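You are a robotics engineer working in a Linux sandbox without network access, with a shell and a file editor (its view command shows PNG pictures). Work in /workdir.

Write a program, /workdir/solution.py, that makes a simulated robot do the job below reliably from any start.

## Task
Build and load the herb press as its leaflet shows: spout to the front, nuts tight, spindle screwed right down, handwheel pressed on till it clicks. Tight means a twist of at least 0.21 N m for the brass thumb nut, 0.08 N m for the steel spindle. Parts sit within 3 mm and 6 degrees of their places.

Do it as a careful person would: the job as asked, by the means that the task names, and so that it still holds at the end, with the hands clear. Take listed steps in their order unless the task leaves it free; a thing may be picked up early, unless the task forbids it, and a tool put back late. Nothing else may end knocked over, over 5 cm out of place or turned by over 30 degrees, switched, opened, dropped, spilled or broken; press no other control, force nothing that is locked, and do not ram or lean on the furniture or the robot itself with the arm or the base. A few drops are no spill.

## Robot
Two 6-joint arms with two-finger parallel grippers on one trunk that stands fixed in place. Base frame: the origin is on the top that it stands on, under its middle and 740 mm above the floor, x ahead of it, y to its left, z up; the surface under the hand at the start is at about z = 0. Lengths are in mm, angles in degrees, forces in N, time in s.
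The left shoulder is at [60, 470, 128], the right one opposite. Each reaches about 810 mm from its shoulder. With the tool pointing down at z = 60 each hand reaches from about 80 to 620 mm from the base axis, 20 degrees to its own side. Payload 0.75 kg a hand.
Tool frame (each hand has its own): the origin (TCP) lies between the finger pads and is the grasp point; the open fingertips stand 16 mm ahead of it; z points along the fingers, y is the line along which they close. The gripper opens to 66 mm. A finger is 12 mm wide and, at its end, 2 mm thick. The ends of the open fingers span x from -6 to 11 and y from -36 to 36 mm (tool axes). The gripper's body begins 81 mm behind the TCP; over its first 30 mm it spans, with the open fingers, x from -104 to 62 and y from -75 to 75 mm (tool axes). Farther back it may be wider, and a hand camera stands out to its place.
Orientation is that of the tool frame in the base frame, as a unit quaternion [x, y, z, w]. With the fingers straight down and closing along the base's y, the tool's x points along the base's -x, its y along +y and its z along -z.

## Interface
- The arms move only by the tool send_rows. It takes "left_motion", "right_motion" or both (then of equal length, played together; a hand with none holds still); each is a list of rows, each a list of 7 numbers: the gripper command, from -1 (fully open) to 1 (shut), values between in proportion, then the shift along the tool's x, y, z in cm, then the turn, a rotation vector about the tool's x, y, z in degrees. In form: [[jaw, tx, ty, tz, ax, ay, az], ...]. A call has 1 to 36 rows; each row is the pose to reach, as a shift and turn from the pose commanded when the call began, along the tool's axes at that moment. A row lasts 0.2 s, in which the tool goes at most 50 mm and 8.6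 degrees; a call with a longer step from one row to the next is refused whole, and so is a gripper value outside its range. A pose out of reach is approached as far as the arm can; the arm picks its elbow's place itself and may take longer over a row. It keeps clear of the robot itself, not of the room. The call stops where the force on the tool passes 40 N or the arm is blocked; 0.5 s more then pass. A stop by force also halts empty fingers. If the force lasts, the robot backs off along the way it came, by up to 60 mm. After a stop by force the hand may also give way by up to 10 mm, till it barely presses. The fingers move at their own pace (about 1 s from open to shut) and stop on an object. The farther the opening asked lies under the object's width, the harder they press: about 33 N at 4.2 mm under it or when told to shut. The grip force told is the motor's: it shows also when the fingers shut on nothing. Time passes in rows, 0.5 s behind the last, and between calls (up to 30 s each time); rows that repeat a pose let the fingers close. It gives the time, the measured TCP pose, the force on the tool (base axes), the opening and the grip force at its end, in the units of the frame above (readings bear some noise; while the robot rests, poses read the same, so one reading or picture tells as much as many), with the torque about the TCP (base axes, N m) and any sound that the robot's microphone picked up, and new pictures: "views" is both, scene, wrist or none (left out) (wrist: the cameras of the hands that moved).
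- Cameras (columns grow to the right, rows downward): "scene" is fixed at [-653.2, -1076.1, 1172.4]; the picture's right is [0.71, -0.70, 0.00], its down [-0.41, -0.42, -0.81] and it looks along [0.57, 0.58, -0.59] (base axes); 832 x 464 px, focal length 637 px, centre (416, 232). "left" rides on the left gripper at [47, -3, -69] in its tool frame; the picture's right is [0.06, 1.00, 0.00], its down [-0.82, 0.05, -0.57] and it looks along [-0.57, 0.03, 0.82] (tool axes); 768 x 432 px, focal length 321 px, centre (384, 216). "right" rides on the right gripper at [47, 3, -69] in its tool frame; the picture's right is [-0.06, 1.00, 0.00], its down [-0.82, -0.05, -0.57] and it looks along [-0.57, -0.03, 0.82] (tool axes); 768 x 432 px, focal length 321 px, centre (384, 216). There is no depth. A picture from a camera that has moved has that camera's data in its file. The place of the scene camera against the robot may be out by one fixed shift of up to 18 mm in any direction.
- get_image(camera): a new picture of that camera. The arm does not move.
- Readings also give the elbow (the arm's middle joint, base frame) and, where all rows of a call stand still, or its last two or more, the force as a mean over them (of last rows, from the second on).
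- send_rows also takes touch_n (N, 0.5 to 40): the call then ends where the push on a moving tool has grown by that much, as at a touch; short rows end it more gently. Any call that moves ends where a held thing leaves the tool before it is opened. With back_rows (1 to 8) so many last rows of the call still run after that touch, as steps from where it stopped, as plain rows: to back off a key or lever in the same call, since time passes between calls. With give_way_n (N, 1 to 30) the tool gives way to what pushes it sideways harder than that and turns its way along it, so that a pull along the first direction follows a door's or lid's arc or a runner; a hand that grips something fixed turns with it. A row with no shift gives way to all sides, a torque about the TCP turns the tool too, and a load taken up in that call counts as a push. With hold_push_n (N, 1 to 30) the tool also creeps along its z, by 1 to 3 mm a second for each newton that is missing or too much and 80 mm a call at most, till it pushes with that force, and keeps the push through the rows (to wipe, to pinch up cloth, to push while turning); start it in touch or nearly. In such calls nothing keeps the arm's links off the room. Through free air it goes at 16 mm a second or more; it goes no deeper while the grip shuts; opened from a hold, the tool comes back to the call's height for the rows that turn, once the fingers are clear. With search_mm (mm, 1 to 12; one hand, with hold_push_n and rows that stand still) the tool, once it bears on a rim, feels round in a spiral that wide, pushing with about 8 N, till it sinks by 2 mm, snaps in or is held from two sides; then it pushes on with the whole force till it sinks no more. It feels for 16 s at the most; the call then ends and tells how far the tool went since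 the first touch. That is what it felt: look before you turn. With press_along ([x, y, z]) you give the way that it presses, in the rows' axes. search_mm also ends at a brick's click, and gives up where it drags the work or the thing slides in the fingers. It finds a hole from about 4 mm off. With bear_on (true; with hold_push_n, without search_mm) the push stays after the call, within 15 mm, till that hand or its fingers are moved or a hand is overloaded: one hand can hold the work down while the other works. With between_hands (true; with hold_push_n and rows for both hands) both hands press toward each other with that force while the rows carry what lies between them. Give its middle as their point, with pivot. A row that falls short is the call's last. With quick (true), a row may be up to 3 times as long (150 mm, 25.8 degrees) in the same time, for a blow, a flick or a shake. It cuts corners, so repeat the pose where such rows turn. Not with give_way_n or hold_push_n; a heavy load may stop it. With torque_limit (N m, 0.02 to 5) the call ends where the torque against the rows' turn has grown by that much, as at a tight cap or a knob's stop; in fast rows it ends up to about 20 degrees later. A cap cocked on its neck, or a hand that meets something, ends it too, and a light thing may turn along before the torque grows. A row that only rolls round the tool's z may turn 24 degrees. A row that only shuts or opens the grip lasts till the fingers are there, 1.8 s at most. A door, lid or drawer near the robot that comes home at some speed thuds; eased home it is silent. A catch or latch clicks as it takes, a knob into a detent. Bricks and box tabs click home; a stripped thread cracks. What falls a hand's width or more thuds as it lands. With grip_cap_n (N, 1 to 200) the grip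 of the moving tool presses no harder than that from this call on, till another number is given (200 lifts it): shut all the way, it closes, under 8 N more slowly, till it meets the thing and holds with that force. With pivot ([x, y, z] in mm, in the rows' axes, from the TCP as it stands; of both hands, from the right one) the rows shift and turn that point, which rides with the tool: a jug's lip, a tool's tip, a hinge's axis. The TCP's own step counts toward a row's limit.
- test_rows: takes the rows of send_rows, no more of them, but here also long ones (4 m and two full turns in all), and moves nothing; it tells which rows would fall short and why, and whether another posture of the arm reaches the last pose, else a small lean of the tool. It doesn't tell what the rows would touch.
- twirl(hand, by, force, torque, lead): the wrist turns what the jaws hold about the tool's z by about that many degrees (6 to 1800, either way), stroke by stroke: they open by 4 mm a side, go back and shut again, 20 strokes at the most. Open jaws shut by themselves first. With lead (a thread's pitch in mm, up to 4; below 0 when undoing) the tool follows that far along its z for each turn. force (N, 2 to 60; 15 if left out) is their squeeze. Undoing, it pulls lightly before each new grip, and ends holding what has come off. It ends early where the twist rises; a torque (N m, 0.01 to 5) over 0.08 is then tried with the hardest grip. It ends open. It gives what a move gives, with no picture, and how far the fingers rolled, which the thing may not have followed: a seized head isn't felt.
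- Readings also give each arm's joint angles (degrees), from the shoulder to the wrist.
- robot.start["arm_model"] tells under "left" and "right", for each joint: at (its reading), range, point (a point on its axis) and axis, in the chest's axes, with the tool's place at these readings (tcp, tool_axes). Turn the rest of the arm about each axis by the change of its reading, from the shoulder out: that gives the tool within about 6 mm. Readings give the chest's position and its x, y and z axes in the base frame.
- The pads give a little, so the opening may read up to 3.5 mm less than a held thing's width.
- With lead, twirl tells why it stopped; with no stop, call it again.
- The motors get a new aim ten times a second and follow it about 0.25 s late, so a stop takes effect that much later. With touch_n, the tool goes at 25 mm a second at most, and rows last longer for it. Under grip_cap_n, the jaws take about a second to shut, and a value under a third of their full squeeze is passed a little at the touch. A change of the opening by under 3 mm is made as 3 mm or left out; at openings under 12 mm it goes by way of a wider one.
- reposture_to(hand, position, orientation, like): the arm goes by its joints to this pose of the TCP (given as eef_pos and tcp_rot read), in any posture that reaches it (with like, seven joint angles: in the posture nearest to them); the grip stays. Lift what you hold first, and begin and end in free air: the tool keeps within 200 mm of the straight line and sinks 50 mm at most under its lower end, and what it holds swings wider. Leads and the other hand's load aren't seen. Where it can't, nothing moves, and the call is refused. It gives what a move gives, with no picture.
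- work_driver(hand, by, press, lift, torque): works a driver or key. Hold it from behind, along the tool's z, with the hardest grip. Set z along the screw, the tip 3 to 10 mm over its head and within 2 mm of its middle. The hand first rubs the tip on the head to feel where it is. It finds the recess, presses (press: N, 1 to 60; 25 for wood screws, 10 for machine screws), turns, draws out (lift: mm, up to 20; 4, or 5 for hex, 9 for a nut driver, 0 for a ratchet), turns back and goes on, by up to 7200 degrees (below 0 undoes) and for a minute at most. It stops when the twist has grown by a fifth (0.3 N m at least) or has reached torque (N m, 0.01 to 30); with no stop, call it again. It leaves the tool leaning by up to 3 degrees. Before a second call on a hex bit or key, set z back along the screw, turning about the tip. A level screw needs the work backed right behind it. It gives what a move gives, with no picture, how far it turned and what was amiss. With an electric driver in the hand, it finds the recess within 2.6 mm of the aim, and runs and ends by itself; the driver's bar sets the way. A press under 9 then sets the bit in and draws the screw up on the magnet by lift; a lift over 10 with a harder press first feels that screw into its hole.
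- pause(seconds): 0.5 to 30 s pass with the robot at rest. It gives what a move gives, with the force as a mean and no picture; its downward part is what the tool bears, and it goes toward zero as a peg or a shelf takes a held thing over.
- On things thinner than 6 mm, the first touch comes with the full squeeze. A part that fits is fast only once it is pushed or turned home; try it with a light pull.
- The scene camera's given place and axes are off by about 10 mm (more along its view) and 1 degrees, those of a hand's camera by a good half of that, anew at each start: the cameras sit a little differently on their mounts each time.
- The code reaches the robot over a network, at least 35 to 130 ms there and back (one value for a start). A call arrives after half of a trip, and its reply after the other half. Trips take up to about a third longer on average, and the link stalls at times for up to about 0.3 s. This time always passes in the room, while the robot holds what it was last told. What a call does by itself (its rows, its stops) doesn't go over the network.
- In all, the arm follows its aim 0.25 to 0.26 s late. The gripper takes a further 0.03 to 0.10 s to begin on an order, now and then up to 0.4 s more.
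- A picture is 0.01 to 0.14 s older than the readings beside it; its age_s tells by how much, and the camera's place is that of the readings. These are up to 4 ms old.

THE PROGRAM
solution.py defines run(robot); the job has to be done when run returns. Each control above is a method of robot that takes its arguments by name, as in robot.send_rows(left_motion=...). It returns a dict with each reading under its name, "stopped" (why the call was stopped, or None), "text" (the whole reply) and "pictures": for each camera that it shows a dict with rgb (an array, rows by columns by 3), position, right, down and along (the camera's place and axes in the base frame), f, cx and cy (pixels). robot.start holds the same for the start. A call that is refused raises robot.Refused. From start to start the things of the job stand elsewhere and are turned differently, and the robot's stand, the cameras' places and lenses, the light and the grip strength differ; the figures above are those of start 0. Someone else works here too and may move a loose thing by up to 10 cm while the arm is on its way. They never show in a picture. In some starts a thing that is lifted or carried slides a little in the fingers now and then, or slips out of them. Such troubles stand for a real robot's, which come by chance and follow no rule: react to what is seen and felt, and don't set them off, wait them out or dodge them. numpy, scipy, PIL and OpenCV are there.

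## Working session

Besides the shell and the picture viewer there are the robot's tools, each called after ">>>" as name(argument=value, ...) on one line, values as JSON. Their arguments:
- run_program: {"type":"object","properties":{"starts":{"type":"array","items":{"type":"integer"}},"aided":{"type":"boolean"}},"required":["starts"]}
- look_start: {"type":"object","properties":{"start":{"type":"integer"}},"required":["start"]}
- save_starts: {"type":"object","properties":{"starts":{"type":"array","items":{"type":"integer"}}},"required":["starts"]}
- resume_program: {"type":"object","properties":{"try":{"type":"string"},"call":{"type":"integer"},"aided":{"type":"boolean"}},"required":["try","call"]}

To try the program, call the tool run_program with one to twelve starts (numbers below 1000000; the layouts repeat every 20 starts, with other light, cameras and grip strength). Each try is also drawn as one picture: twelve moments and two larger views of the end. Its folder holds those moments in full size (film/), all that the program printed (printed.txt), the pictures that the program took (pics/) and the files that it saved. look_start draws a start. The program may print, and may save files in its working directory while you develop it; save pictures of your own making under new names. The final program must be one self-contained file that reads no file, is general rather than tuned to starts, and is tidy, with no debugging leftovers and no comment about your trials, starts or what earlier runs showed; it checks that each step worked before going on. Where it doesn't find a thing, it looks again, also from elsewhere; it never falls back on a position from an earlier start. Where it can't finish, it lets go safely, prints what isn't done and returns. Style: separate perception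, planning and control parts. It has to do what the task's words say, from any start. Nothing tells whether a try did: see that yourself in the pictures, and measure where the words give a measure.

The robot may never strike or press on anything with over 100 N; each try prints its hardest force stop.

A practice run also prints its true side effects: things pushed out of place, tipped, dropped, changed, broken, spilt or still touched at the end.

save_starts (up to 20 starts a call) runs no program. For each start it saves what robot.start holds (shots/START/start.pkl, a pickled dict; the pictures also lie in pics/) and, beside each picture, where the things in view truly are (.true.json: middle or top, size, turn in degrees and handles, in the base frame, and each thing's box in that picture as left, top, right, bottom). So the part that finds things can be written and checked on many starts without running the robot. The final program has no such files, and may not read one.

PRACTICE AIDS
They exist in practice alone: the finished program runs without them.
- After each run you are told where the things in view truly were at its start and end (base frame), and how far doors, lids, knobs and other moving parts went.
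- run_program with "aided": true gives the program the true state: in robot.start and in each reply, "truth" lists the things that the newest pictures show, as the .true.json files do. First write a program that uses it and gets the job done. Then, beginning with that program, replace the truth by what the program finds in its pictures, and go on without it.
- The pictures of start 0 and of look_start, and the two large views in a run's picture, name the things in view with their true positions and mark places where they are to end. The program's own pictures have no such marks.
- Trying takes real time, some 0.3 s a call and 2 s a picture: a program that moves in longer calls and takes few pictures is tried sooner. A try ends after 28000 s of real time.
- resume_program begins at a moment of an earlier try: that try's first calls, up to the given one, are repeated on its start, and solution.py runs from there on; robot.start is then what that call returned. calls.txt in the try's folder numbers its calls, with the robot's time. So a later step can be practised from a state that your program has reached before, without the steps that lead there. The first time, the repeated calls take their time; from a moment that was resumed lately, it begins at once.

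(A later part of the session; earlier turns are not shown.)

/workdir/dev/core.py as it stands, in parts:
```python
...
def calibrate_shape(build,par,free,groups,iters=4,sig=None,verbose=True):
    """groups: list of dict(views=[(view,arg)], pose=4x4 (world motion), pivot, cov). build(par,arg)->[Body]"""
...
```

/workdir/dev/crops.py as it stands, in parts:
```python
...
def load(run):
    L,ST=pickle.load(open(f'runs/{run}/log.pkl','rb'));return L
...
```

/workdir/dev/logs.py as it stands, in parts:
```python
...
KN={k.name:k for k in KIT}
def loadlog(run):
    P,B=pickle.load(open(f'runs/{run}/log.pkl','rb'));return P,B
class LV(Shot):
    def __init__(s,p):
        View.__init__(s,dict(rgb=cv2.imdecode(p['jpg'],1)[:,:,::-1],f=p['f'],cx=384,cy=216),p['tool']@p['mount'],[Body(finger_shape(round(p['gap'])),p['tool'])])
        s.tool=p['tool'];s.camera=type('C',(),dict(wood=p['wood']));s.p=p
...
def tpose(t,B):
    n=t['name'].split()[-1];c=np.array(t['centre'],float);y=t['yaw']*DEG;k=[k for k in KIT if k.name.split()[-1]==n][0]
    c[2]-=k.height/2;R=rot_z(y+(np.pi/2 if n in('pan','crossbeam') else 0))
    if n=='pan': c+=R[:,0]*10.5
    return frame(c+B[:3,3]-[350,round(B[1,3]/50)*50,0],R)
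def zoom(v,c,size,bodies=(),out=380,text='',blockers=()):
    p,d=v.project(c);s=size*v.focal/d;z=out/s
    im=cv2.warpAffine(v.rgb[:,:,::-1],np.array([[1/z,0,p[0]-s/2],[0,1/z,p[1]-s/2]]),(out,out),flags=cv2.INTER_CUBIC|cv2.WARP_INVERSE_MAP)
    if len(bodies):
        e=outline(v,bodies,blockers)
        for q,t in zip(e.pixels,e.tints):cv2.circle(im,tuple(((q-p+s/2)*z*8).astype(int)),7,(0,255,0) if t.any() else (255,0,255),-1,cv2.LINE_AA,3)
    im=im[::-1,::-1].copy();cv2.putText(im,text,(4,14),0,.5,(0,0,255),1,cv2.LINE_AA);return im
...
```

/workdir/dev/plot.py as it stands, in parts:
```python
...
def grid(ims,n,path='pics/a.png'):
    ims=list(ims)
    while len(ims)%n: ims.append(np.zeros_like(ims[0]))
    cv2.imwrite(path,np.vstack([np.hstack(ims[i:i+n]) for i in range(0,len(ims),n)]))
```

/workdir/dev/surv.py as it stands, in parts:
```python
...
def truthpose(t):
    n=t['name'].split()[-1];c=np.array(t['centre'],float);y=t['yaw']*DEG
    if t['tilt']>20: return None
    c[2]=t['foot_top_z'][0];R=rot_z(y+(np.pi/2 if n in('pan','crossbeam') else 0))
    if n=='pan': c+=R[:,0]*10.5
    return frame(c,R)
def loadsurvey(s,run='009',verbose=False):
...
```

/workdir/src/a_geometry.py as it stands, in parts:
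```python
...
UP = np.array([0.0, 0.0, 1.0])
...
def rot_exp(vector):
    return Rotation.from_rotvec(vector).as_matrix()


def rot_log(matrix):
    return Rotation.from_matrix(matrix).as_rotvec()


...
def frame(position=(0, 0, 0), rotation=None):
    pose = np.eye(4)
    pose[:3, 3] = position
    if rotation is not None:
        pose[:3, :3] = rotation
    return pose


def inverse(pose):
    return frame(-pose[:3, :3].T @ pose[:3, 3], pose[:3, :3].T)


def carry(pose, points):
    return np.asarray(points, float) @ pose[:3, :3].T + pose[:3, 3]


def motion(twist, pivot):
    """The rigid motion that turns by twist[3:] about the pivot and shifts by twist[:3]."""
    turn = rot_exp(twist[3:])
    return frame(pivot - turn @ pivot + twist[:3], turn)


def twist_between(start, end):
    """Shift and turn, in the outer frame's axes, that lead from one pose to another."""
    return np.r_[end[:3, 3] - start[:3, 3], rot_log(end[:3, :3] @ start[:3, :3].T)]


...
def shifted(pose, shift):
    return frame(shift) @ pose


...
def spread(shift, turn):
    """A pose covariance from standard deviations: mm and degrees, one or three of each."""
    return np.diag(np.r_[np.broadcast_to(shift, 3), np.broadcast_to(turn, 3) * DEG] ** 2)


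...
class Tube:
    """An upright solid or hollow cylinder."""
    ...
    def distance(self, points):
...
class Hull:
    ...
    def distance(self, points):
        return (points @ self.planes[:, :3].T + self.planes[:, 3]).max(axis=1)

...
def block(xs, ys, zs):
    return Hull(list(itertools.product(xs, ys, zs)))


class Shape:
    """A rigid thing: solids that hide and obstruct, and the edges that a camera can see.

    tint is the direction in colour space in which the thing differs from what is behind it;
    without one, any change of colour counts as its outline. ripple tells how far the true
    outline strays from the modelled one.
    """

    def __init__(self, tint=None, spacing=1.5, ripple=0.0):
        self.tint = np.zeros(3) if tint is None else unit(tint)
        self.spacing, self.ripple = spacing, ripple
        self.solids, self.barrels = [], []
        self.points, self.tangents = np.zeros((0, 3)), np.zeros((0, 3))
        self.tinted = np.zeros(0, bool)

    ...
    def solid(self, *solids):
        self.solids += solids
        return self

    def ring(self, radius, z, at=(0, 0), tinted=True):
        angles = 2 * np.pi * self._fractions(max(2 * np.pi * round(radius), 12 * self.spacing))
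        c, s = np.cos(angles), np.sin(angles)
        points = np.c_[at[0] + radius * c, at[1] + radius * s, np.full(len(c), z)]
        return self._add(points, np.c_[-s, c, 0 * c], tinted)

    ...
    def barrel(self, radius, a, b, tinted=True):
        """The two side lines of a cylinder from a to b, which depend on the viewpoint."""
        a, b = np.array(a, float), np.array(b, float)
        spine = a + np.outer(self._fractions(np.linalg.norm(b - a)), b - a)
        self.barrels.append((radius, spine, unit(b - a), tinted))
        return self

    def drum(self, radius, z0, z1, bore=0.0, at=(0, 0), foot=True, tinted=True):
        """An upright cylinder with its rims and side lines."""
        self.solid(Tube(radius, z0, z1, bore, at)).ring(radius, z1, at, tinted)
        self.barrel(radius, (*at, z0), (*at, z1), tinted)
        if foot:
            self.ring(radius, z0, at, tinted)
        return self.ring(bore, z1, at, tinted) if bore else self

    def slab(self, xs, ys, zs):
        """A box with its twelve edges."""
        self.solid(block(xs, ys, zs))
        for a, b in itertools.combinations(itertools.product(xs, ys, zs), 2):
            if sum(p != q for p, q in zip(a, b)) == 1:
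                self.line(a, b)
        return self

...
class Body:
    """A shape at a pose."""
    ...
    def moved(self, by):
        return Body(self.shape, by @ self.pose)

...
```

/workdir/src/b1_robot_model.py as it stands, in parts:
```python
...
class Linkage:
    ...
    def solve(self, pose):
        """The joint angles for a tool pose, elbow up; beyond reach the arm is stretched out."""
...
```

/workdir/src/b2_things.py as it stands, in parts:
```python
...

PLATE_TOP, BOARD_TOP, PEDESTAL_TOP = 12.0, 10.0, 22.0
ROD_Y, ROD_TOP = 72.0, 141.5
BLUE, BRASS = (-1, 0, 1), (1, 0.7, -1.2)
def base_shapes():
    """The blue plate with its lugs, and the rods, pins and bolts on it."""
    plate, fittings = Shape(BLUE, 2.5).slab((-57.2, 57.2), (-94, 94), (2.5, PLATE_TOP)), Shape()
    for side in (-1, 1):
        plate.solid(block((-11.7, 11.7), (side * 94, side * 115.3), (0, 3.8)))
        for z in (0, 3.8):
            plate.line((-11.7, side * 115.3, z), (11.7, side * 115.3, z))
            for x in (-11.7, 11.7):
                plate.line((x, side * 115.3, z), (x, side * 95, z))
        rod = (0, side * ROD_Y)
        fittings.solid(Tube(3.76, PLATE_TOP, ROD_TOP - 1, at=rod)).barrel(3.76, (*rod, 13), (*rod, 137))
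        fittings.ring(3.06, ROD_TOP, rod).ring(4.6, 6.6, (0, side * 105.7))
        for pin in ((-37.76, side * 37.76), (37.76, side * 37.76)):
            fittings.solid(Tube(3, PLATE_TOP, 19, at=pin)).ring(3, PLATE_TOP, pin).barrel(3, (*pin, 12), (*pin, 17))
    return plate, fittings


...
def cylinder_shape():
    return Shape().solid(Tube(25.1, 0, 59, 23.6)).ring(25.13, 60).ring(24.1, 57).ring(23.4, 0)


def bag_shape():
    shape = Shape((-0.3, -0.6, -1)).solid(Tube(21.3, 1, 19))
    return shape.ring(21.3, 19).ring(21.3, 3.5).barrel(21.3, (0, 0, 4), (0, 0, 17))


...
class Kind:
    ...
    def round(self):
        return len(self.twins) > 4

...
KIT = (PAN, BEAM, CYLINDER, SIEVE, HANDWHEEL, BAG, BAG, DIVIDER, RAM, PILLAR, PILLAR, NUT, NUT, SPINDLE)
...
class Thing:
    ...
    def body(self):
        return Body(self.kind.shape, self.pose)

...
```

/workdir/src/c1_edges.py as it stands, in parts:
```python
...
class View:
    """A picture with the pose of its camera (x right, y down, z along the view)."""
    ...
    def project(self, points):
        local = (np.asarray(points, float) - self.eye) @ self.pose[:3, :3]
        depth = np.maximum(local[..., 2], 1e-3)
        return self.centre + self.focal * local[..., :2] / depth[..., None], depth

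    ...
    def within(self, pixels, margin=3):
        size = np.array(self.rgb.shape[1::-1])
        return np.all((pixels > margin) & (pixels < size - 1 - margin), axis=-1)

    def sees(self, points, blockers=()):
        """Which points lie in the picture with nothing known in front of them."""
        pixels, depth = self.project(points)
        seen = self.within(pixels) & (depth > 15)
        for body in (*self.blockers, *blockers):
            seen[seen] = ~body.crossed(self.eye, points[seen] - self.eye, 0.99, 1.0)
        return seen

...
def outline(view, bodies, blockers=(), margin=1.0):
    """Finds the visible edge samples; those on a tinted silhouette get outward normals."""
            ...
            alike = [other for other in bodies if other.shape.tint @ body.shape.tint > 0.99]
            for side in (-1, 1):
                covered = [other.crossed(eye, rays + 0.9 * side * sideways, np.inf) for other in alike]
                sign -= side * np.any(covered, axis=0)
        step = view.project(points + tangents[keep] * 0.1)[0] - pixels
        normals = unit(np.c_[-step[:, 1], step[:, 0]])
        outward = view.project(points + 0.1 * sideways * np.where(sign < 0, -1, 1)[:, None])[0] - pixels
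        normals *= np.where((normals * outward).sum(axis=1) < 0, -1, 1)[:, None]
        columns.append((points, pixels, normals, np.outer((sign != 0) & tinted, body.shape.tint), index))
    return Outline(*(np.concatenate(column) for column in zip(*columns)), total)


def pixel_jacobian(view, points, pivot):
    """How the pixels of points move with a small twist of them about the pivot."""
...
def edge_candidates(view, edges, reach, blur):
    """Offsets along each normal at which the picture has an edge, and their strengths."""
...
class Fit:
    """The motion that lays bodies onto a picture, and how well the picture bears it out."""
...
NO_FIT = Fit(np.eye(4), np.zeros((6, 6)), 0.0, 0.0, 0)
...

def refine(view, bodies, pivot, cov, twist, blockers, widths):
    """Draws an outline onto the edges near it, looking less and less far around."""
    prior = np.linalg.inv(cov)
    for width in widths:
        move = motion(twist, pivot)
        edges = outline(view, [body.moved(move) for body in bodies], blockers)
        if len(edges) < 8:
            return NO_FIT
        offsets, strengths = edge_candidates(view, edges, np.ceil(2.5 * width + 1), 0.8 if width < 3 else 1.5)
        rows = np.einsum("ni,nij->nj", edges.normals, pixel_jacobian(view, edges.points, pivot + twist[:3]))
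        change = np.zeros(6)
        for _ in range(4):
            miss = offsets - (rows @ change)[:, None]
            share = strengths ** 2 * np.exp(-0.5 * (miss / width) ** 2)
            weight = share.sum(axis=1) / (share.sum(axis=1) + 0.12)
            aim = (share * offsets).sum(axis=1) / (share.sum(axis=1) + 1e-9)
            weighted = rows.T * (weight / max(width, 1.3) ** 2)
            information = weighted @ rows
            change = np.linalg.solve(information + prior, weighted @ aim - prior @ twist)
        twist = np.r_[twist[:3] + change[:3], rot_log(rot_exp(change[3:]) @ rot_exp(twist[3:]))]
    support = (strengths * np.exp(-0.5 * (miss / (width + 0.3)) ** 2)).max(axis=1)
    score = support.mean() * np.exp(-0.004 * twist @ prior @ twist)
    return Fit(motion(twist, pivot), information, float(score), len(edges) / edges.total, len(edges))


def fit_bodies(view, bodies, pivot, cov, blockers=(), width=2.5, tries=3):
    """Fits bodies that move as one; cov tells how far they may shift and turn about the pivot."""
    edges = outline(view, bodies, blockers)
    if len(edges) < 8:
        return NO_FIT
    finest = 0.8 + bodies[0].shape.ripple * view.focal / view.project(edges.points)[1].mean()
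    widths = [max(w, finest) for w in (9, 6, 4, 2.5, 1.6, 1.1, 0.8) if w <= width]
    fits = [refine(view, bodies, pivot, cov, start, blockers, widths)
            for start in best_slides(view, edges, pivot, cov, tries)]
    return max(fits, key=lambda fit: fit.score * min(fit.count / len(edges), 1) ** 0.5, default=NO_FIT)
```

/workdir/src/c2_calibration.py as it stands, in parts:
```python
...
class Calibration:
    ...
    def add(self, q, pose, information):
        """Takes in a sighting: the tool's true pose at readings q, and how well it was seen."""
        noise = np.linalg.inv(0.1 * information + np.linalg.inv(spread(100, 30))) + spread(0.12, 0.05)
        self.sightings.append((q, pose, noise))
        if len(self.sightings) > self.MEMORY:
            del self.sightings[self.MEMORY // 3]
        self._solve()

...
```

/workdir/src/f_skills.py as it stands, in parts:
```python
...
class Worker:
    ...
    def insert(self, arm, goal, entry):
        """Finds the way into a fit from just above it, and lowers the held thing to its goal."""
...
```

```bash
cd /workdir && git add -A src dev/*.py >/dev/null 2>&1; git commit -qm "first pipeline" ; python3 - <<'E'
import re
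p='src/b2_things.py';s=open(p).read()
s=s.replace('PLATE_TOP, BOARD_TOP, PEDESTAL_TOP = 12.0, 10.0, 22.0','PLATE_TOP, BOARD_TOP, PEDESTAL_TOP = 14.0, 10.0, 22.0').replace('72.0, 141.5','72.0, 142.5')
s=s.replace('(2.5, PLATE_TOP)), Shape()','(3.5, PLATE_TOP - 1)), Shape()').replace('(0, 3.8)))','(0, 4.8)))').replace('for z in (0, 3.8):','for z in (1, 4.8):')
s=s.replace('(*rod, 13), (*rod, 137)','(*rod, 15), (*rod, 138)').replace('ring(4.6, 6.6,','ring(4.6, 7.6,')
s=s.replace('Tube(3, PLATE_TOP, 19, at=pin)).ring(3, PLATE_TOP, pin).barrel(3, (*pin, 12), (*pin, 17))','Tube(3, 13, 20, at=pin)).ring(3, 13, pin).barrel(3, (*pin, 13), (*pin, 18))')
open(p,'w').write(s)
p='src/a_geometry.py';s=open(p).read()
s=s.replace('''outline strays from the modelled one.
''','''outline strays from the modelled one. A soft thing shows no edges but its silhouette.
''').replace('def __init__(self, tint=None, spacing=1.5, ripple=0.0):','def __init__(self, tint=None, spacing=1.5, ripple=0.0, soft=False):').replace('self.spacing, self.ripple = spacing, ripple','self.spacing, self.ripple, self.soft = spacing, ripple, soft')
open(p,'w').write(s)
p='src/c1_edges.py';s=open(p).read()
s=s.replace('''        columns.append((points, pixels, normals, np.outer((sign != 0) & tinted, body.shape.tint), index))
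''','''        tints, shown = np.outer((sign != 0) & tinted, body.shape.tint), (sign != 0) | (not body.shape.soft)
        columns.append([a[shown] for a in (points, pixels, normals, tints, index)])
''')
open(p,'w').write(s)
E
cat dev/crops.py; python3 - <<'E'
import json
for t in json.load(open('/workdir/start0/pics/000_scene.true.json')) if __import__('os').path.exists('/workdir/start0/pics/000_scene.true.json') else []: print(t)
E
python3 - <<'E'
import sys;sys.path.insert(0,'dev')
from logs import *
P,B=loadlog('010_start2')
seen=set()
for p in P[::-1]:
    for t in p['truth'] or []:
        if t['name'] not in seen: seen.add(t['name']);print({k:v for k,v in t.items() if k!='box'})
E
```

```text
from core import *
def load(run):
    L,ST=pickle.load(open(f'runs/{run}/log.pkl','rb'));return L
def mkview(l): return View(l['pic'],l['T']@l['mount'],[Body(finger_shape(round(l['gap'])),l['T'])])
def crop(l,c,size,out=380):
    v=mkview(l);p,d=v.project(c);s=size*321/d*1.15
    M=np.array([[-s/out,0,p[0]+s/2],[0,-s/out,p[1]+s/2]])
    return cv2.warpAffine(v.rgb[:,:,::-1],M,(out,out),flags=cv2.INTER_CUBIC|cv2.WARP_INVERSE_MAP)
if __name__=='__main__':
    ims=[]
    for spec in sys.argv[1:]:
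        s,tag,idx=spec.split(':');L=[l for l in load('008_start'+s) if l['tag']==tag]
        for i in idx:
            l=L[int(i)]
            if tag=='rod': c=l['B'][:3,3]+[0,72 if l['h']=='left' else -72,136];size=25
            else:
                c=np.array(l['truth']['centre']);size=max(l['truth']['size'])*1.1
                if tag=='pillar':c=c+[0,0,42];size=40
            ims.append(crop(l,c,size))
    grid(ims,5)
{'name': 'drip pan', 'centre': [340.0, 50.0, 24.0], 'size': [98.0, 119.0, 20.0], 'yaw': -94.0, 'tilt': 0, 'foot_top_z': [14.0, 34.0]}
{'name': 'brass sieve', 'centre': [350.0, 49.0, 23.0], 'size': [60.0, 60.0, 10.0], 'yaw': -104.0, 'tilt': 0, 'foot_top_z': [18.0, 28.0]}
{'name': 'perforated cylinder', 'centre': [351.0, 48.0, 53.0], 'size': [51.0, 51.0, 60.0], 'yaw': 4.0, 'tilt': 0, 'foot_top_z': [23.0, 83.0]}
{'name': 'herb bag', 'centre': [350.0, 48.0, 33.0], 'size': [44.0, 44.0, 20.0], 'yaw': 124.0, 'tilt': 0, 'foot_top_z': [23.0, 43.0]}
{'name': 'white divider', 'centre': [331.0, 241.0, 25.0], 'size': [44.0, 44.0, 6.0], 'yaw': -89.0, 'tilt': 0, 'foot_top_z': [22.0, 28.0]}
{'name': 'steel ram', 'centre': [462.0, -59.0, 15.0], 'size': [45.0, 45.0, 30.0], 'yaw': -113.0, 'tilt': 0, 'foot_top_z': [0.0, 30.0]}
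{'name': 'black pillar', 'centre': [466.0, 324.0, 59.0], 'size': [18.0, 18.0, 98.0], 'yaw': -89.0, 'tilt': 0, 'foot_top_z': [10.0, 108.0]}
{'name': 'blue crossbeam', 'centre': [186.0, 44.0, 9.0], 'size': [176.0, 28.0, 18.0], 'yaw': 166.0, 'tilt': 0, 'foot_top_z': [0.0, 18.0]}
{'name': 'brass thumb nut', 'centre': [401.0, 330.0, 18.0], 'size': [28.0, 28.0, 15.0], 'yaw': -89.0, 'tilt': 0, 'foot_top_z': [10.0, 25.0]}
{'name': 'steel spindle', 'centre': [411.0, 226.0, 47.0], 'size': [26.0, 26.0, 75.0], 'yaw': -89.0, 'tilt': 0, 'foot_top_z': [10.0, 85.0]}
{'name': 'red handwheel', 'centre': [214.0, 151.0, 9.0], 'size': [55.0, 55.0, 18.0], 'yaw': 165.0, 'tilt': 0, 'foot_top_z': [0.0, 18.0]}
{'name': 'wooden parts board', 'centre': [392.0, 277.0, 20.0], 'size': [160.0, 210.0, 40.0], 'yaw': -89.0, 'tilt': 0, 'foot_top_z': [0.0, 40.0]}
{'name': 'press leaflet', 'centre': [629.0, 53.0, 133.0], 'size': [420.0, 193.0, 265.0], 'yaw': -93.0, 'tilt': 0, 'foot_top_z': [0.0, 265.0]}
{'name': 'green sprayer', 'centre': [280.0, -405.0, 46.0], 'size': [20.0, 20.0, 72.0], 'yaw': -59.0, 'tilt': 0, 'foot_top_z': [10.0, 82.0]}
{'name': 'orange cap', 'centre': [320.0, 450.0, 20.0], 'size': [37.0, 37.0, 40.0], 'yaw': -90.0, 'tilt': 0, 'foot_top_z': [0.0, 40.0]}
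{'name': 'black ball holder', 'centre': [357.0, 530.0, 5.0], 'size': [38.0, 270.0, 10.0], 'yaw': -90.0, 'tilt': 0, 'foot_top_z': [0.0, 10.0]}bash: git: command not found
```

```bash
cd /workdir && cat > dev/mfit.py <<'E'
from surv import *
import logs
def cylinder(p): return Shape().solid(Tube(p['R'],0,59,p['br']+.2)).ring(p['R'],p['z']).ring(p['bore'],p['zi']).ring(p['br'],p['z0'])
def bag(p): return Shape((-.3,-.6,-1),soft=True).solid(Tube(p['R'],p['z0'],p['z'])).ring(p['R'],p['z']).ring(p['R'],p['z0']).barrel(p['R'],(0,0,7),(0,0,13))
def pan(p):
    S=Shape(None,2.).solid(Tube(49,0,19.5,p['bore']),Tube(48,0,p['floor']),Tube(p['pr']-.3,0,p['pz']-.3),block((-70,-49),(-4,4),(p['sz']-4,p['sz']+4)))
    return S.ring(p['R'],p['z']).ring(p['bore'],p['zi']).ring(p['fr'],p['floor']).ring(p['pr'],p['pz']).barrel(p['sr'],(-69,0,p['sz']),(-51,0,p['sz']))
def sieve(p): return Shape((1,.7,-1.2)).drum(p['R'],p['z0'],p['z'],p['bore']).solid(Tube(29,0,p['floor'],p['hole'])).ring(p['hole'],p['floor']).ring(p['fr'],p['floor'])
def ram(p): return Shape().solid(Tube(p['R'],0,p['z']),Tube(p['sr'],0,29.2)).ring(p['R'],p['z']).ring(p['tr'],p['tz']).barrel(p['sr'],(0,0,10),(0,0,29)).ring(p['sr'],p['z'])
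def divider(p): return Shape((1,1,1)).solid(Tube(p['R'],p['z0'],p['z'])).ring(p['R'],p['z']).ring(p['R'],p['z0'])
def pillar(p): return Shape((-1,-1,-1)).solid(Tube(p['R'],0,p['z'],p['m'])).ring(p['R'],p['z']).ring(p['m'],p['zi']).barrel(p['R'],(0,0,1),(0,0,97)).ring(p['R'],p['z0'])
def nut(p): return Shape((1,.7,-1.2),1.).drum(p['R'],p['z0'],p['z'],p['m']).solid(Tube(8,0,6,3.66))
def spindle(p):
    S=Shape(None,1.).drum(p['R'],p['c0'],p['c1']).solid(Tube(p['sr'],60,74),Tube(p['tr'],25,52),Tube(p['pr'],.5,30))
    return S.ring(p['top'],p['tz']).barrel(p['sr'],(0,0,65),(0,0,74)).barrel(p['tr'],(0,0,28),(0,0,47)).barrel(p['pr'],(0,0,3),(0,0,22))
def handwheel(p): return Shape((1,-1,-.5),ripple=.55).drum(p['R'],p['z0'],p['z']).solid(Tube(p['T'],5,p['tz']),Tube(10,0,6)).ring(p['T'],p['tz'])
def crossbeam(p):
    S=Shape((-1,0,1),2.).slab((-p['w'],p['w']),(-p['l'],p['l']),(p['z0'],p['z']))
    return S.ring(p['c'],p['hz'],tinted=False).ring(p['h'],p['hz'],(0,72),False).ring(p['h'],p['hz'],(0,-72),False)
P=dict(cylinder=dict(R=24.8,z=59.5,bore=23.6,zi=57,br=23,z0=0),bag=dict(R=21.3,z=14,z0=4),
 pan=dict(R=48.9,z=19.5,bore=46,zi=19.5,floor=5,fr=44.6,pr=2.8,pz=9,sr=5.3,sz=12.5),sieve=dict(R=29.94,z0=0,z=10,bore=27.2,floor=4.8,hole=4.47,fr=26.2),
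 ram=dict(R=22.33,z=8.5,sr=9.08,tr=7.95,tz=30),divider=dict(R=22,z=5.3,z0=1.45),pillar=dict(R=8.84,z=97.5,m=5.7,zi=98,z0=.5),nut=dict(R=13.6,z0=5.5,z=14.6,m=3.66),
 spindle=dict(R=12.5,c0=51.2,c1=64.7,sr=4.7,tr=5.5,pr=4.7,top=3.9,tz=75),handwheel=dict(R=26.7,z0=5,z=15.8,T=25.3,tz=18),crossbeam=dict(w=13.9,l=87.9,z0=1,z=18,hz=18,c=6.42,h=4.77))
def gather(names,runs,surveys,far=330):
    G={n:[] for n in names}
    for s in surveys:
        shots,T,B=loadsurvey(s)
        for t in T:
            n=t['name'].split()[-1];Q=truthpose(t)
            if n in G and Q is not None:
                c=carry(Q,(0,0,KN[n].face));vs=[v for v in shots if np.linalg.norm(c-v.eye)<far+60 and v.sees(c[None])[0]]
                G[n]+=[(v,Q,'s') for v in vs]
    for r in runs:
        dz=1. if r<'011' else 0
        Pp,B=logs.loadlog(r)
        for p in Pp[18:]:
            v=None
            for t in p['truth'] or []:
                n=t['name'].split()[-1]
                if n in G and t['tilt']<2:
                    Q=logs.tpose(t,B);c=carry(Q,(0,0,KN[n].face))
                    if v is None: p['tool']=shifted(p['tool'],dz*UP);v=logs.LV(p)
                    if np.linalg.norm(c-v.eye)<190 and v.sees(c[None])[0] and np.linalg.norm(Q[:2,3]-B[:2,3])>90: G[n].append((v,Q,'c'))
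    return G
if __name__=='__main__':
  names=sys.argv[1].split(',');G=gather(names,sys.argv[2].split(','),[int(x) for x in sys.argv[3].split(',') if x])
  for n in names:
    build=globals()[n];groups=[];out=[]
    for v,Q,tag in G[n]:
        cov=spread((1,1,.5),(.15,.15,1)) if tag=='s' else spread((.6,.6,.3),(.15,.15,1))
        f=fit_bodies(v,[Body(KN[n].shape,Q)],Q[:3,3],spread((2,2,2),(.2,.2,1)),width=4);out.append((tag=='c',f.score,*twist_between(Q,f.motion@Q)[:3]))
        if f.score>.3:
            w=View(dict(rgb=v.rgb,f=v.focal,cx=384,cy=216),inverse(Q)@v.pose,[b.moved(inverse(Q)) for b in v.blockers]);groups.append(dict(views=[(w,None)],pose=frame(),pivot=np.zeros(3),cov=cov*.15))
    out=np.array(out);print(n,len(groups),'far',np.median(out[out[:,0]==0],0)[1:],'close',out[out[:,0]==1][:,1:].round(1).tolist())
    for rep in range(2):calibrate_shape(lambda p,a:[Body(build(p))],P[n],list(P[n]),groups,iters=4,verbose=rep,sig={k:1 for k in P[n]})
E
OMP_NUM_THREADS=1 timeout 550 python3 dev/mfit.py cylinder,bag,ram,divider,pillar,nut,spindle,handwheel,crossbeam,sieve,pan 010_start2,010_start15 1,2,6,14,16 2>&1 | cut -c1-420
```

```text
cylinder 29 far [ 0.6   1.81  0.03 -2.58] close [[0.7, 1.7, -1.3, -4.0], [0.6, 1.6, -0.6, -2.1], [0.4, 0.8, -0.2, -0.3]]
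rms 0.58 {} R=24.02(0.02) z=60.47(0.08) bore=23.51(0.02) zi=58.38(0.09) br=24.22(0.03) z0=-1.85(0.12)
bag 35 far [ 0.64  1.58  0.19 -4.9 ] close [[0.5, -0.9, 0.2, -5.1], [0.5, -0.8, 0.0, -4.3], [0.4, 0.7, 0.2, -4.7]]
rms 0.38 {} R=21.36(0.02) z=14.91(0.11) z0=4.19(0.14)
ram 20 far [ 0.62 -0.39  0.48 -0.37] close []
rms 0.39 {} R=22.39(0.03) z=7.61(0.18) sr=8.91(0.04) tr=8.14(0.04) tz=28.36(0.19)
divider 18 far [ 0.84 -0.63 -0.67  1.67] close []
rms 0.37 {} R=22.66(0.02) z=3.04(0.21) z0=3.04(0.21)
pillar 38 far [ 0.77  1.37  0.28 -1.63] close []
rms 0.38 {} R=8.64(0.01) z=96.76(0.09) m=6.85(0.03) zi=99.41(0.09) z0=1.01(0.17)
nut 33 far [ 0.64  0.37 -0.05 -1.32] close [[0.6, -1.7, 0.0, 0.8], [0.6, -1.6, 0.4, 0.9], [0.5, -1.7, 0.2, 0.9], [0.6, -1.8, 0.9, 1.3], [0.4, -0.6, 0.2, -0.3], [0.5, -0.8, 0.2, 0.0], [0.7, -1.9, 0.5, 0.1], [0.6, -2.6, 0.6, 0.4], [0.4, -0.0, -1.2, -1.5]]
rms 0.58 {} R=13.55(0.02) z0=6.55(0.14) z=13.85(0.07) m=3.56(0.03)
spindle 23 far [ 0.52 -0.77 -0.63  0.85] close [[0.5, -0.9, 0.4, 0.7], [0.5, -0.5, 0.2, 0.1]]
rms 0.47 {} R=12.74(0.02) c0=51.40(0.11) c1=64.14(0.09) sr=5.03(0.05) tr=5.57(0.05) pr=4.56(0.11) top=3.99(0.04) tz=74.80(0.12)
handwheel 19 far [ 0.62 -0.03 -0.59  2.66] close []
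rms 0.57 {} R=27.14(0.03) z0=7.47(0.23) z=15.38(0.19) T=27.20(0.03) tz=15.31(0.19)
crossbeam 24 far [ 0.72 -0.17 -0.07 -1.41] close [[0.7, 0.3, 0.1, -0.0], [0.7, 0.4, 0.2, 0.3]]
rms 0.33 {} w=13.83(0.02) l=87.57(0.06) z0=1.13(0.13) z=17.66(0.11) hz=17.92(0.13) c=6.26(0.05) h=4.56(0.05)
sieve 18 far [ 0.69  0.14 -0.47  0.76] close [[0.7, -0.6, 0.4, 0.7], [0.6, -0.5, 0.5, 0.7], [0.5, -0.7, 0.4, 0.8], [0.7, -1.3, 0.4, -0.3], [0.7, -1.3, 0.1, -0.4], [0.5, -0.9, -0.6, -0.3]]
rms 0.42 {} R=30.10(0.02) z0=0.86(0.12) z=9.68(0.08) bore=27.43(0.02) floor=4.47(0.09) hole=4.57(0.03) fr=26.38(0.03)
pan 21 far [ 0.67 -0.08  0.86 -1.77] close [[0.5, 0.7, -0.4, -0.4], [0.5, 1.1, 0.0, 0.1], [0.5, 1.1, 1.7, -0.8], [0.5, 1.2, 1.8, -0.6], [0.5, -0.0, 1.6, -0.8]]
rms 0.59 {} R=48.60(0.03) z=18.31(0.10) bore=46.60(0.03) zi=18.72(0.09) floor=2.60(0.12) fr=45.98(0.04) pr=2.64(0.06) pz=8.01(0.20) sr=2.72(1.00) sz=11.29(1.00)
```

```bash
cd /workdir && cat > /tmp/a.py <<'E'
import sys;sys.path.insert(0,'/workdir/dev')
from logs import *
P,B=loadlog('010_start2');ims=[]
S=Shape(None,4.).solid(Tube(25,0,59.9,23)).ring(25,60).ring(23,60).ring(25,0).ring(23,0).barrel(25,(0,0,0),(0,0,60))
for i,sz in((30,100),(33,80),(37+2,110)):
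    p=P[i];p['tool']=shifted(p['tool'],UP);v=LV(p);T=[tpose(t,B) for t in p['truth'] if 'cyl' in t['name']][0]
    ims.append(zoom(v,carry(T,(0,0,48)),sz,[Body(S,T)],out=520))
grid(ims,3)
E
python3 /tmp/a.py
```

```text
(no output)
```

View /workdir/pics/a.png

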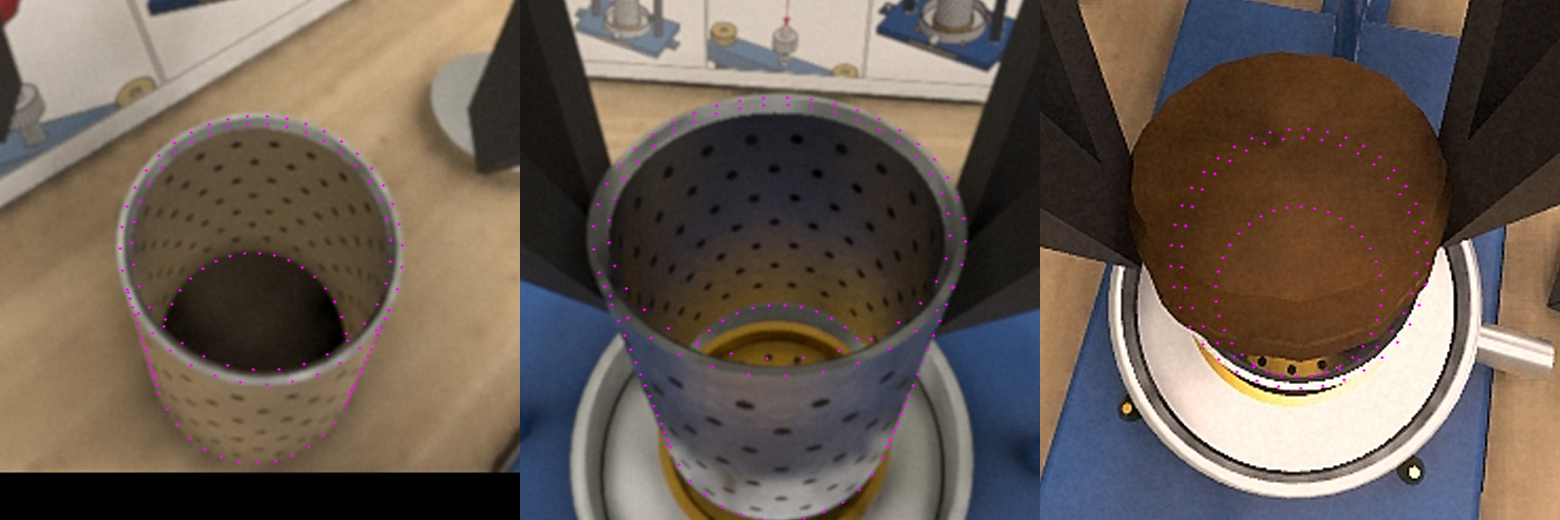

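```bash
cd /workdir && python3 - <<'E'
p='src/b2_things.py';s=open(p).read()
s=s.replace('''    return Shape().solid(Tube(25.1, 0, 59, 23.6)).ring(25.13, 60).ring(24.1, 57).ring(23.4, 0)
''','''    shape = Shape().solid(Tube(25.3, 0, 57, 23.2), Tube(25.3, 57, 59.8, 24.6)).barrel(25.3, (0, 0, 2), (0, 0, 58))
    return shape.ring(25.2, 59.8).ring(23.2, 57).ring(23.2, 0).ring(25.3, 0.5)
''')
s=s.replace('''    shape = Shape((-0.3, -0.6, -1)).solid(Tube(21.3, 1, 19))
    return shape.ring(21.3, 19).ring(21.3, 3.5).barrel(21.3, (0, 0, 4), (0, 0, 17))
''','''    return Shape((-0.3, -0.6, -1), ripple=0.2, soft=True).drum(21.4, 4.5, 15.2).solid(Tube(17, 0, 19.5))
''')
open(p,'w').write(s)
p='src/c1_edges.py';s=open(p).read()
old=s[s.index('def refine('):s.index('def fit_bodies(')]
new='''def refine(view, bodies, pivot, cov, twist, blockers, widths, size_doubt):
    """Draws an outline onto the edges near it, looking less and less far around.

    A seventh unknown lets the outline swell, so that an error of size isn't taken for one of distance.
    """
    prior, swell = np.linalg.inv(linalg.block_diag(cov, size_doubt ** 2)), 0.0
    for width in widths:
        move = motion(twist, pivot)
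        edges = outline(view, [body.moved(move) for body in bodies], blockers)
        if len(edges) < 8:
            return NO_FIT
        offsets, strengths = edge_candidates(view, edges, np.ceil(2.5 * width + 1), 0.8 if width < 3 else 1.5)
        rows = np.einsum("ni,nij->nj", edges.normals, pixel_jacobian(view, edges.points, pivot + twist[:3]))
        rows = np.c_[rows, (rows[:, :3] * (edges.points - edges.points.mean(axis=0))).sum(axis=1)]
        change = np.r_[np.zeros(6), swell]
        for _ in range(4):
            miss = offsets - (rows @ change)[:, None]
            share = strengths ** 2 * np.exp(-0.5 * (miss / width) ** 2)
            weight = share.sum(axis=1) / (share.sum(axis=1) + 0.12)
            aim = (share * offsets).sum(axis=1) / (share.sum(axis=1) + 1e-9)
            weighted = rows.T * (weight / max(width, 1.3) ** 2)
            information = weighted @ rows
            change = np.linalg.solve(information + prior, weighted @ aim - prior @ np.r_[twist, 0])
        twist, swell = np.r_[twist[:3] + change[:3], rot_log(rot_exp(change[3:6]) @ rot_exp(twist[3:]))], change[6]
    support = (strengths * np.exp(-0.5 * (miss / (width + 0.3)) ** 2)).max(axis=1)
    score = support.mean() * np.exp(-0.004 * np.r_[twist, swell] @ prior @ np.r_[twist, swell])
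    return Fit(motion(twist, pivot), information[:6, :6], float(score), len(edges) / edges.total, len(edges))


'''
s=s.replace(old,new)
s=s.replace('def fit_bodies(view, bodies, pivot, cov, blockers=(), width=2.5, tries=3):','def fit_bodies(view, bodies, pivot, cov, blockers=(), width=2.5, tries=3, size_doubt=1e-5):')
s=s.replace('refine(view, bodies, pivot, cov, start, blockers, widths)','refine(view, bodies, pivot, cov, start, blockers, widths, size_doubt)')
open(p,'w').write(s)
E
cat > dev/chk.py <<'E'
from logs import *
# errors of on-table / in-hand fits against truth: RUNS kinds sizedoubt
for r in sys.argv[1].split(','):
    P,B=loadlog(r)
    for i,p in enumerate(P):
        if i<18: continue
        v=None
        for t in p['truth'] or []:
            n=t['name'].split()[-1]
            if n not in sys.argv[2].split(',') or t['tilt']>3: continue
            k=[k for k in KIT if k.name.split()[-1]==n][0];Q=tpose(t,B);c=carry(Q,(0,0,k.face))
            if v is None:
                if r<'011':p['tool']=shifted(p['tool'],UP)
                v=LV(p)
            if np.linalg.norm(c-v.eye)>170 or not v.within(v.project(c)[0]): continue
            o=f'{r} {i} {n} d{np.linalg.norm(c-v.eye):.0f}'
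            for sd in (1e-5,.004,.015):
                f=fit_bodies(v,[Body(k.shape,Q)],c,spread((2,2,1),(.3,.3,.3)),width=6,size_doubt=sd);o+=f' | {f.score:.2f}/{f.count} {twist_between(Q,f.motion@Q)[:3].round(1)}'
            print(o)
E
OMP_NUM_THREADS=1 python3 dev/chk.py 010_start2,010_start15 cylinder,bag
```

```text
010_start2 21 cylinder d123 | 0.39/155 [ 3.4 -1.  -1.5] | 0.39/155 [ 3.2 -0.9 -1.2] | 0.41/155 [ 2.4 -0.5 -0.2]
010_start2 22 cylinder d109 | 0.38/123 [0.5 0.2 0.9] | 0.39/123 [0.5 0.1 0.8] | 0.37/124 [ 2.6 -0.5 -0.1]
010_start2 23 cylinder d122 | 0.40/153 [-0.3 -0.   0.4] | 0.40/153 [-0.2 -0.1  0.4] | 0.40/160 [ 1.5 -0.6 -0.4]
010_start2 28 cylinder d161 | 0.44/83 [ 0.3 -0.1  1. ] | 0.45/83 [-0.2  0.1  1.2] | 0.42/87 [-1.   0.5  0.1]
010_start2 29 cylinder d168 | 0.55/145 [-0.7  0.2  1.3] | 0.55/145 [-0.5  0.1  1.1] | 0.56/146 [ 0.2 -0.1  0.6]
010_start2 30 cylinder d124 | 0.51/362 [0.2 0.2 1.1] | 0.51/362 [0.3 0.1 0.8] | 0.52/362 [ 0.5 -0.   0.2]
010_start2 31 cylinder d96 | 0.47/356 [0.3 0.4 1.2] | 0.47/356 [0.4 0.4 1. ] | 0.47/356 [0.6 0.2 0.4]
010_start2 32 cylinder d76 | 0.40/349 [-0.3  0.3  1. ] | 0.40/349 [-0.3  0.3  0.9] | 0.40/349 [-0.1  0.1  0.5]
010_start2 33 cylinder d76 | 0.57/349 [0.  0.4 1. ] | 0.57/349 [0.1 0.4 0.9] | 0.57/349 [0.4 0.4 0.5]
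010_start2 34 cylinder d76 | 0.56/349 [0.4 0.2 0.7] | 0.56/349 [0.4 0.2 0.7] | 0.56/349 [0.6 0.2 0.4]
010_start2 35 cylinder d114 | 0.53/361 [-0.5  0.2  0.8] | 0.53/361 [-0.5  0.2  0.6] | 0.53/361 [-0.3  0.2  0.2]
010_start2 36 bag d125 | 0.78/115 [-1.2  0.1 -1.1] | 0.78/115 [-1.2  0.  -1. ] | 0.79/115 [-1.5 -0.1 -0.4]
010_start2 37 bag d101 | 0.77/114 [-0.9 -0.  -0.6] | 0.77/114 [-1.  -0.1 -0.5] | 0.77/114 [-1.1 -0.1 -0.3]
010_start2 38 bag d87 | 0.58/115 [-0.9 -0.9  0.4] | 0.58/114 [-0.8 -0.9  0.3] | 0.58/114 [-0.7 -0.8  0.1]
010_start2 39 cylinder d136 | 0.24/295 [ 0.8  1.3 -0.3] | 0.26/296 [0.1 1.3 0.8] | 0.27/296 [-0.1  1.1  0.3]
010_start2 40 cylinder d112 | 0.35/314 [ 0.1  0.7 -1.1] | 0.35/314 [ 0.   0.7 -1. ] | 0.35/310 [-0.   1.1 -0.5]
010_start2 41 cylinder d99 | 0.63/359 [-0.1  0.1 -0.1] | 0.63/359 [-0.1  0.1 -0.1] | 0.62/359 [-0.1  0.1 -0. ]
010_start2 41 bag d137 | 0.38/123 [ 0.5 -1.1  1.2] | 0.38/123 [ 0.6 -1.1  1.3] | 0.39/123 [ 0.8 -1.3  0.7]
```

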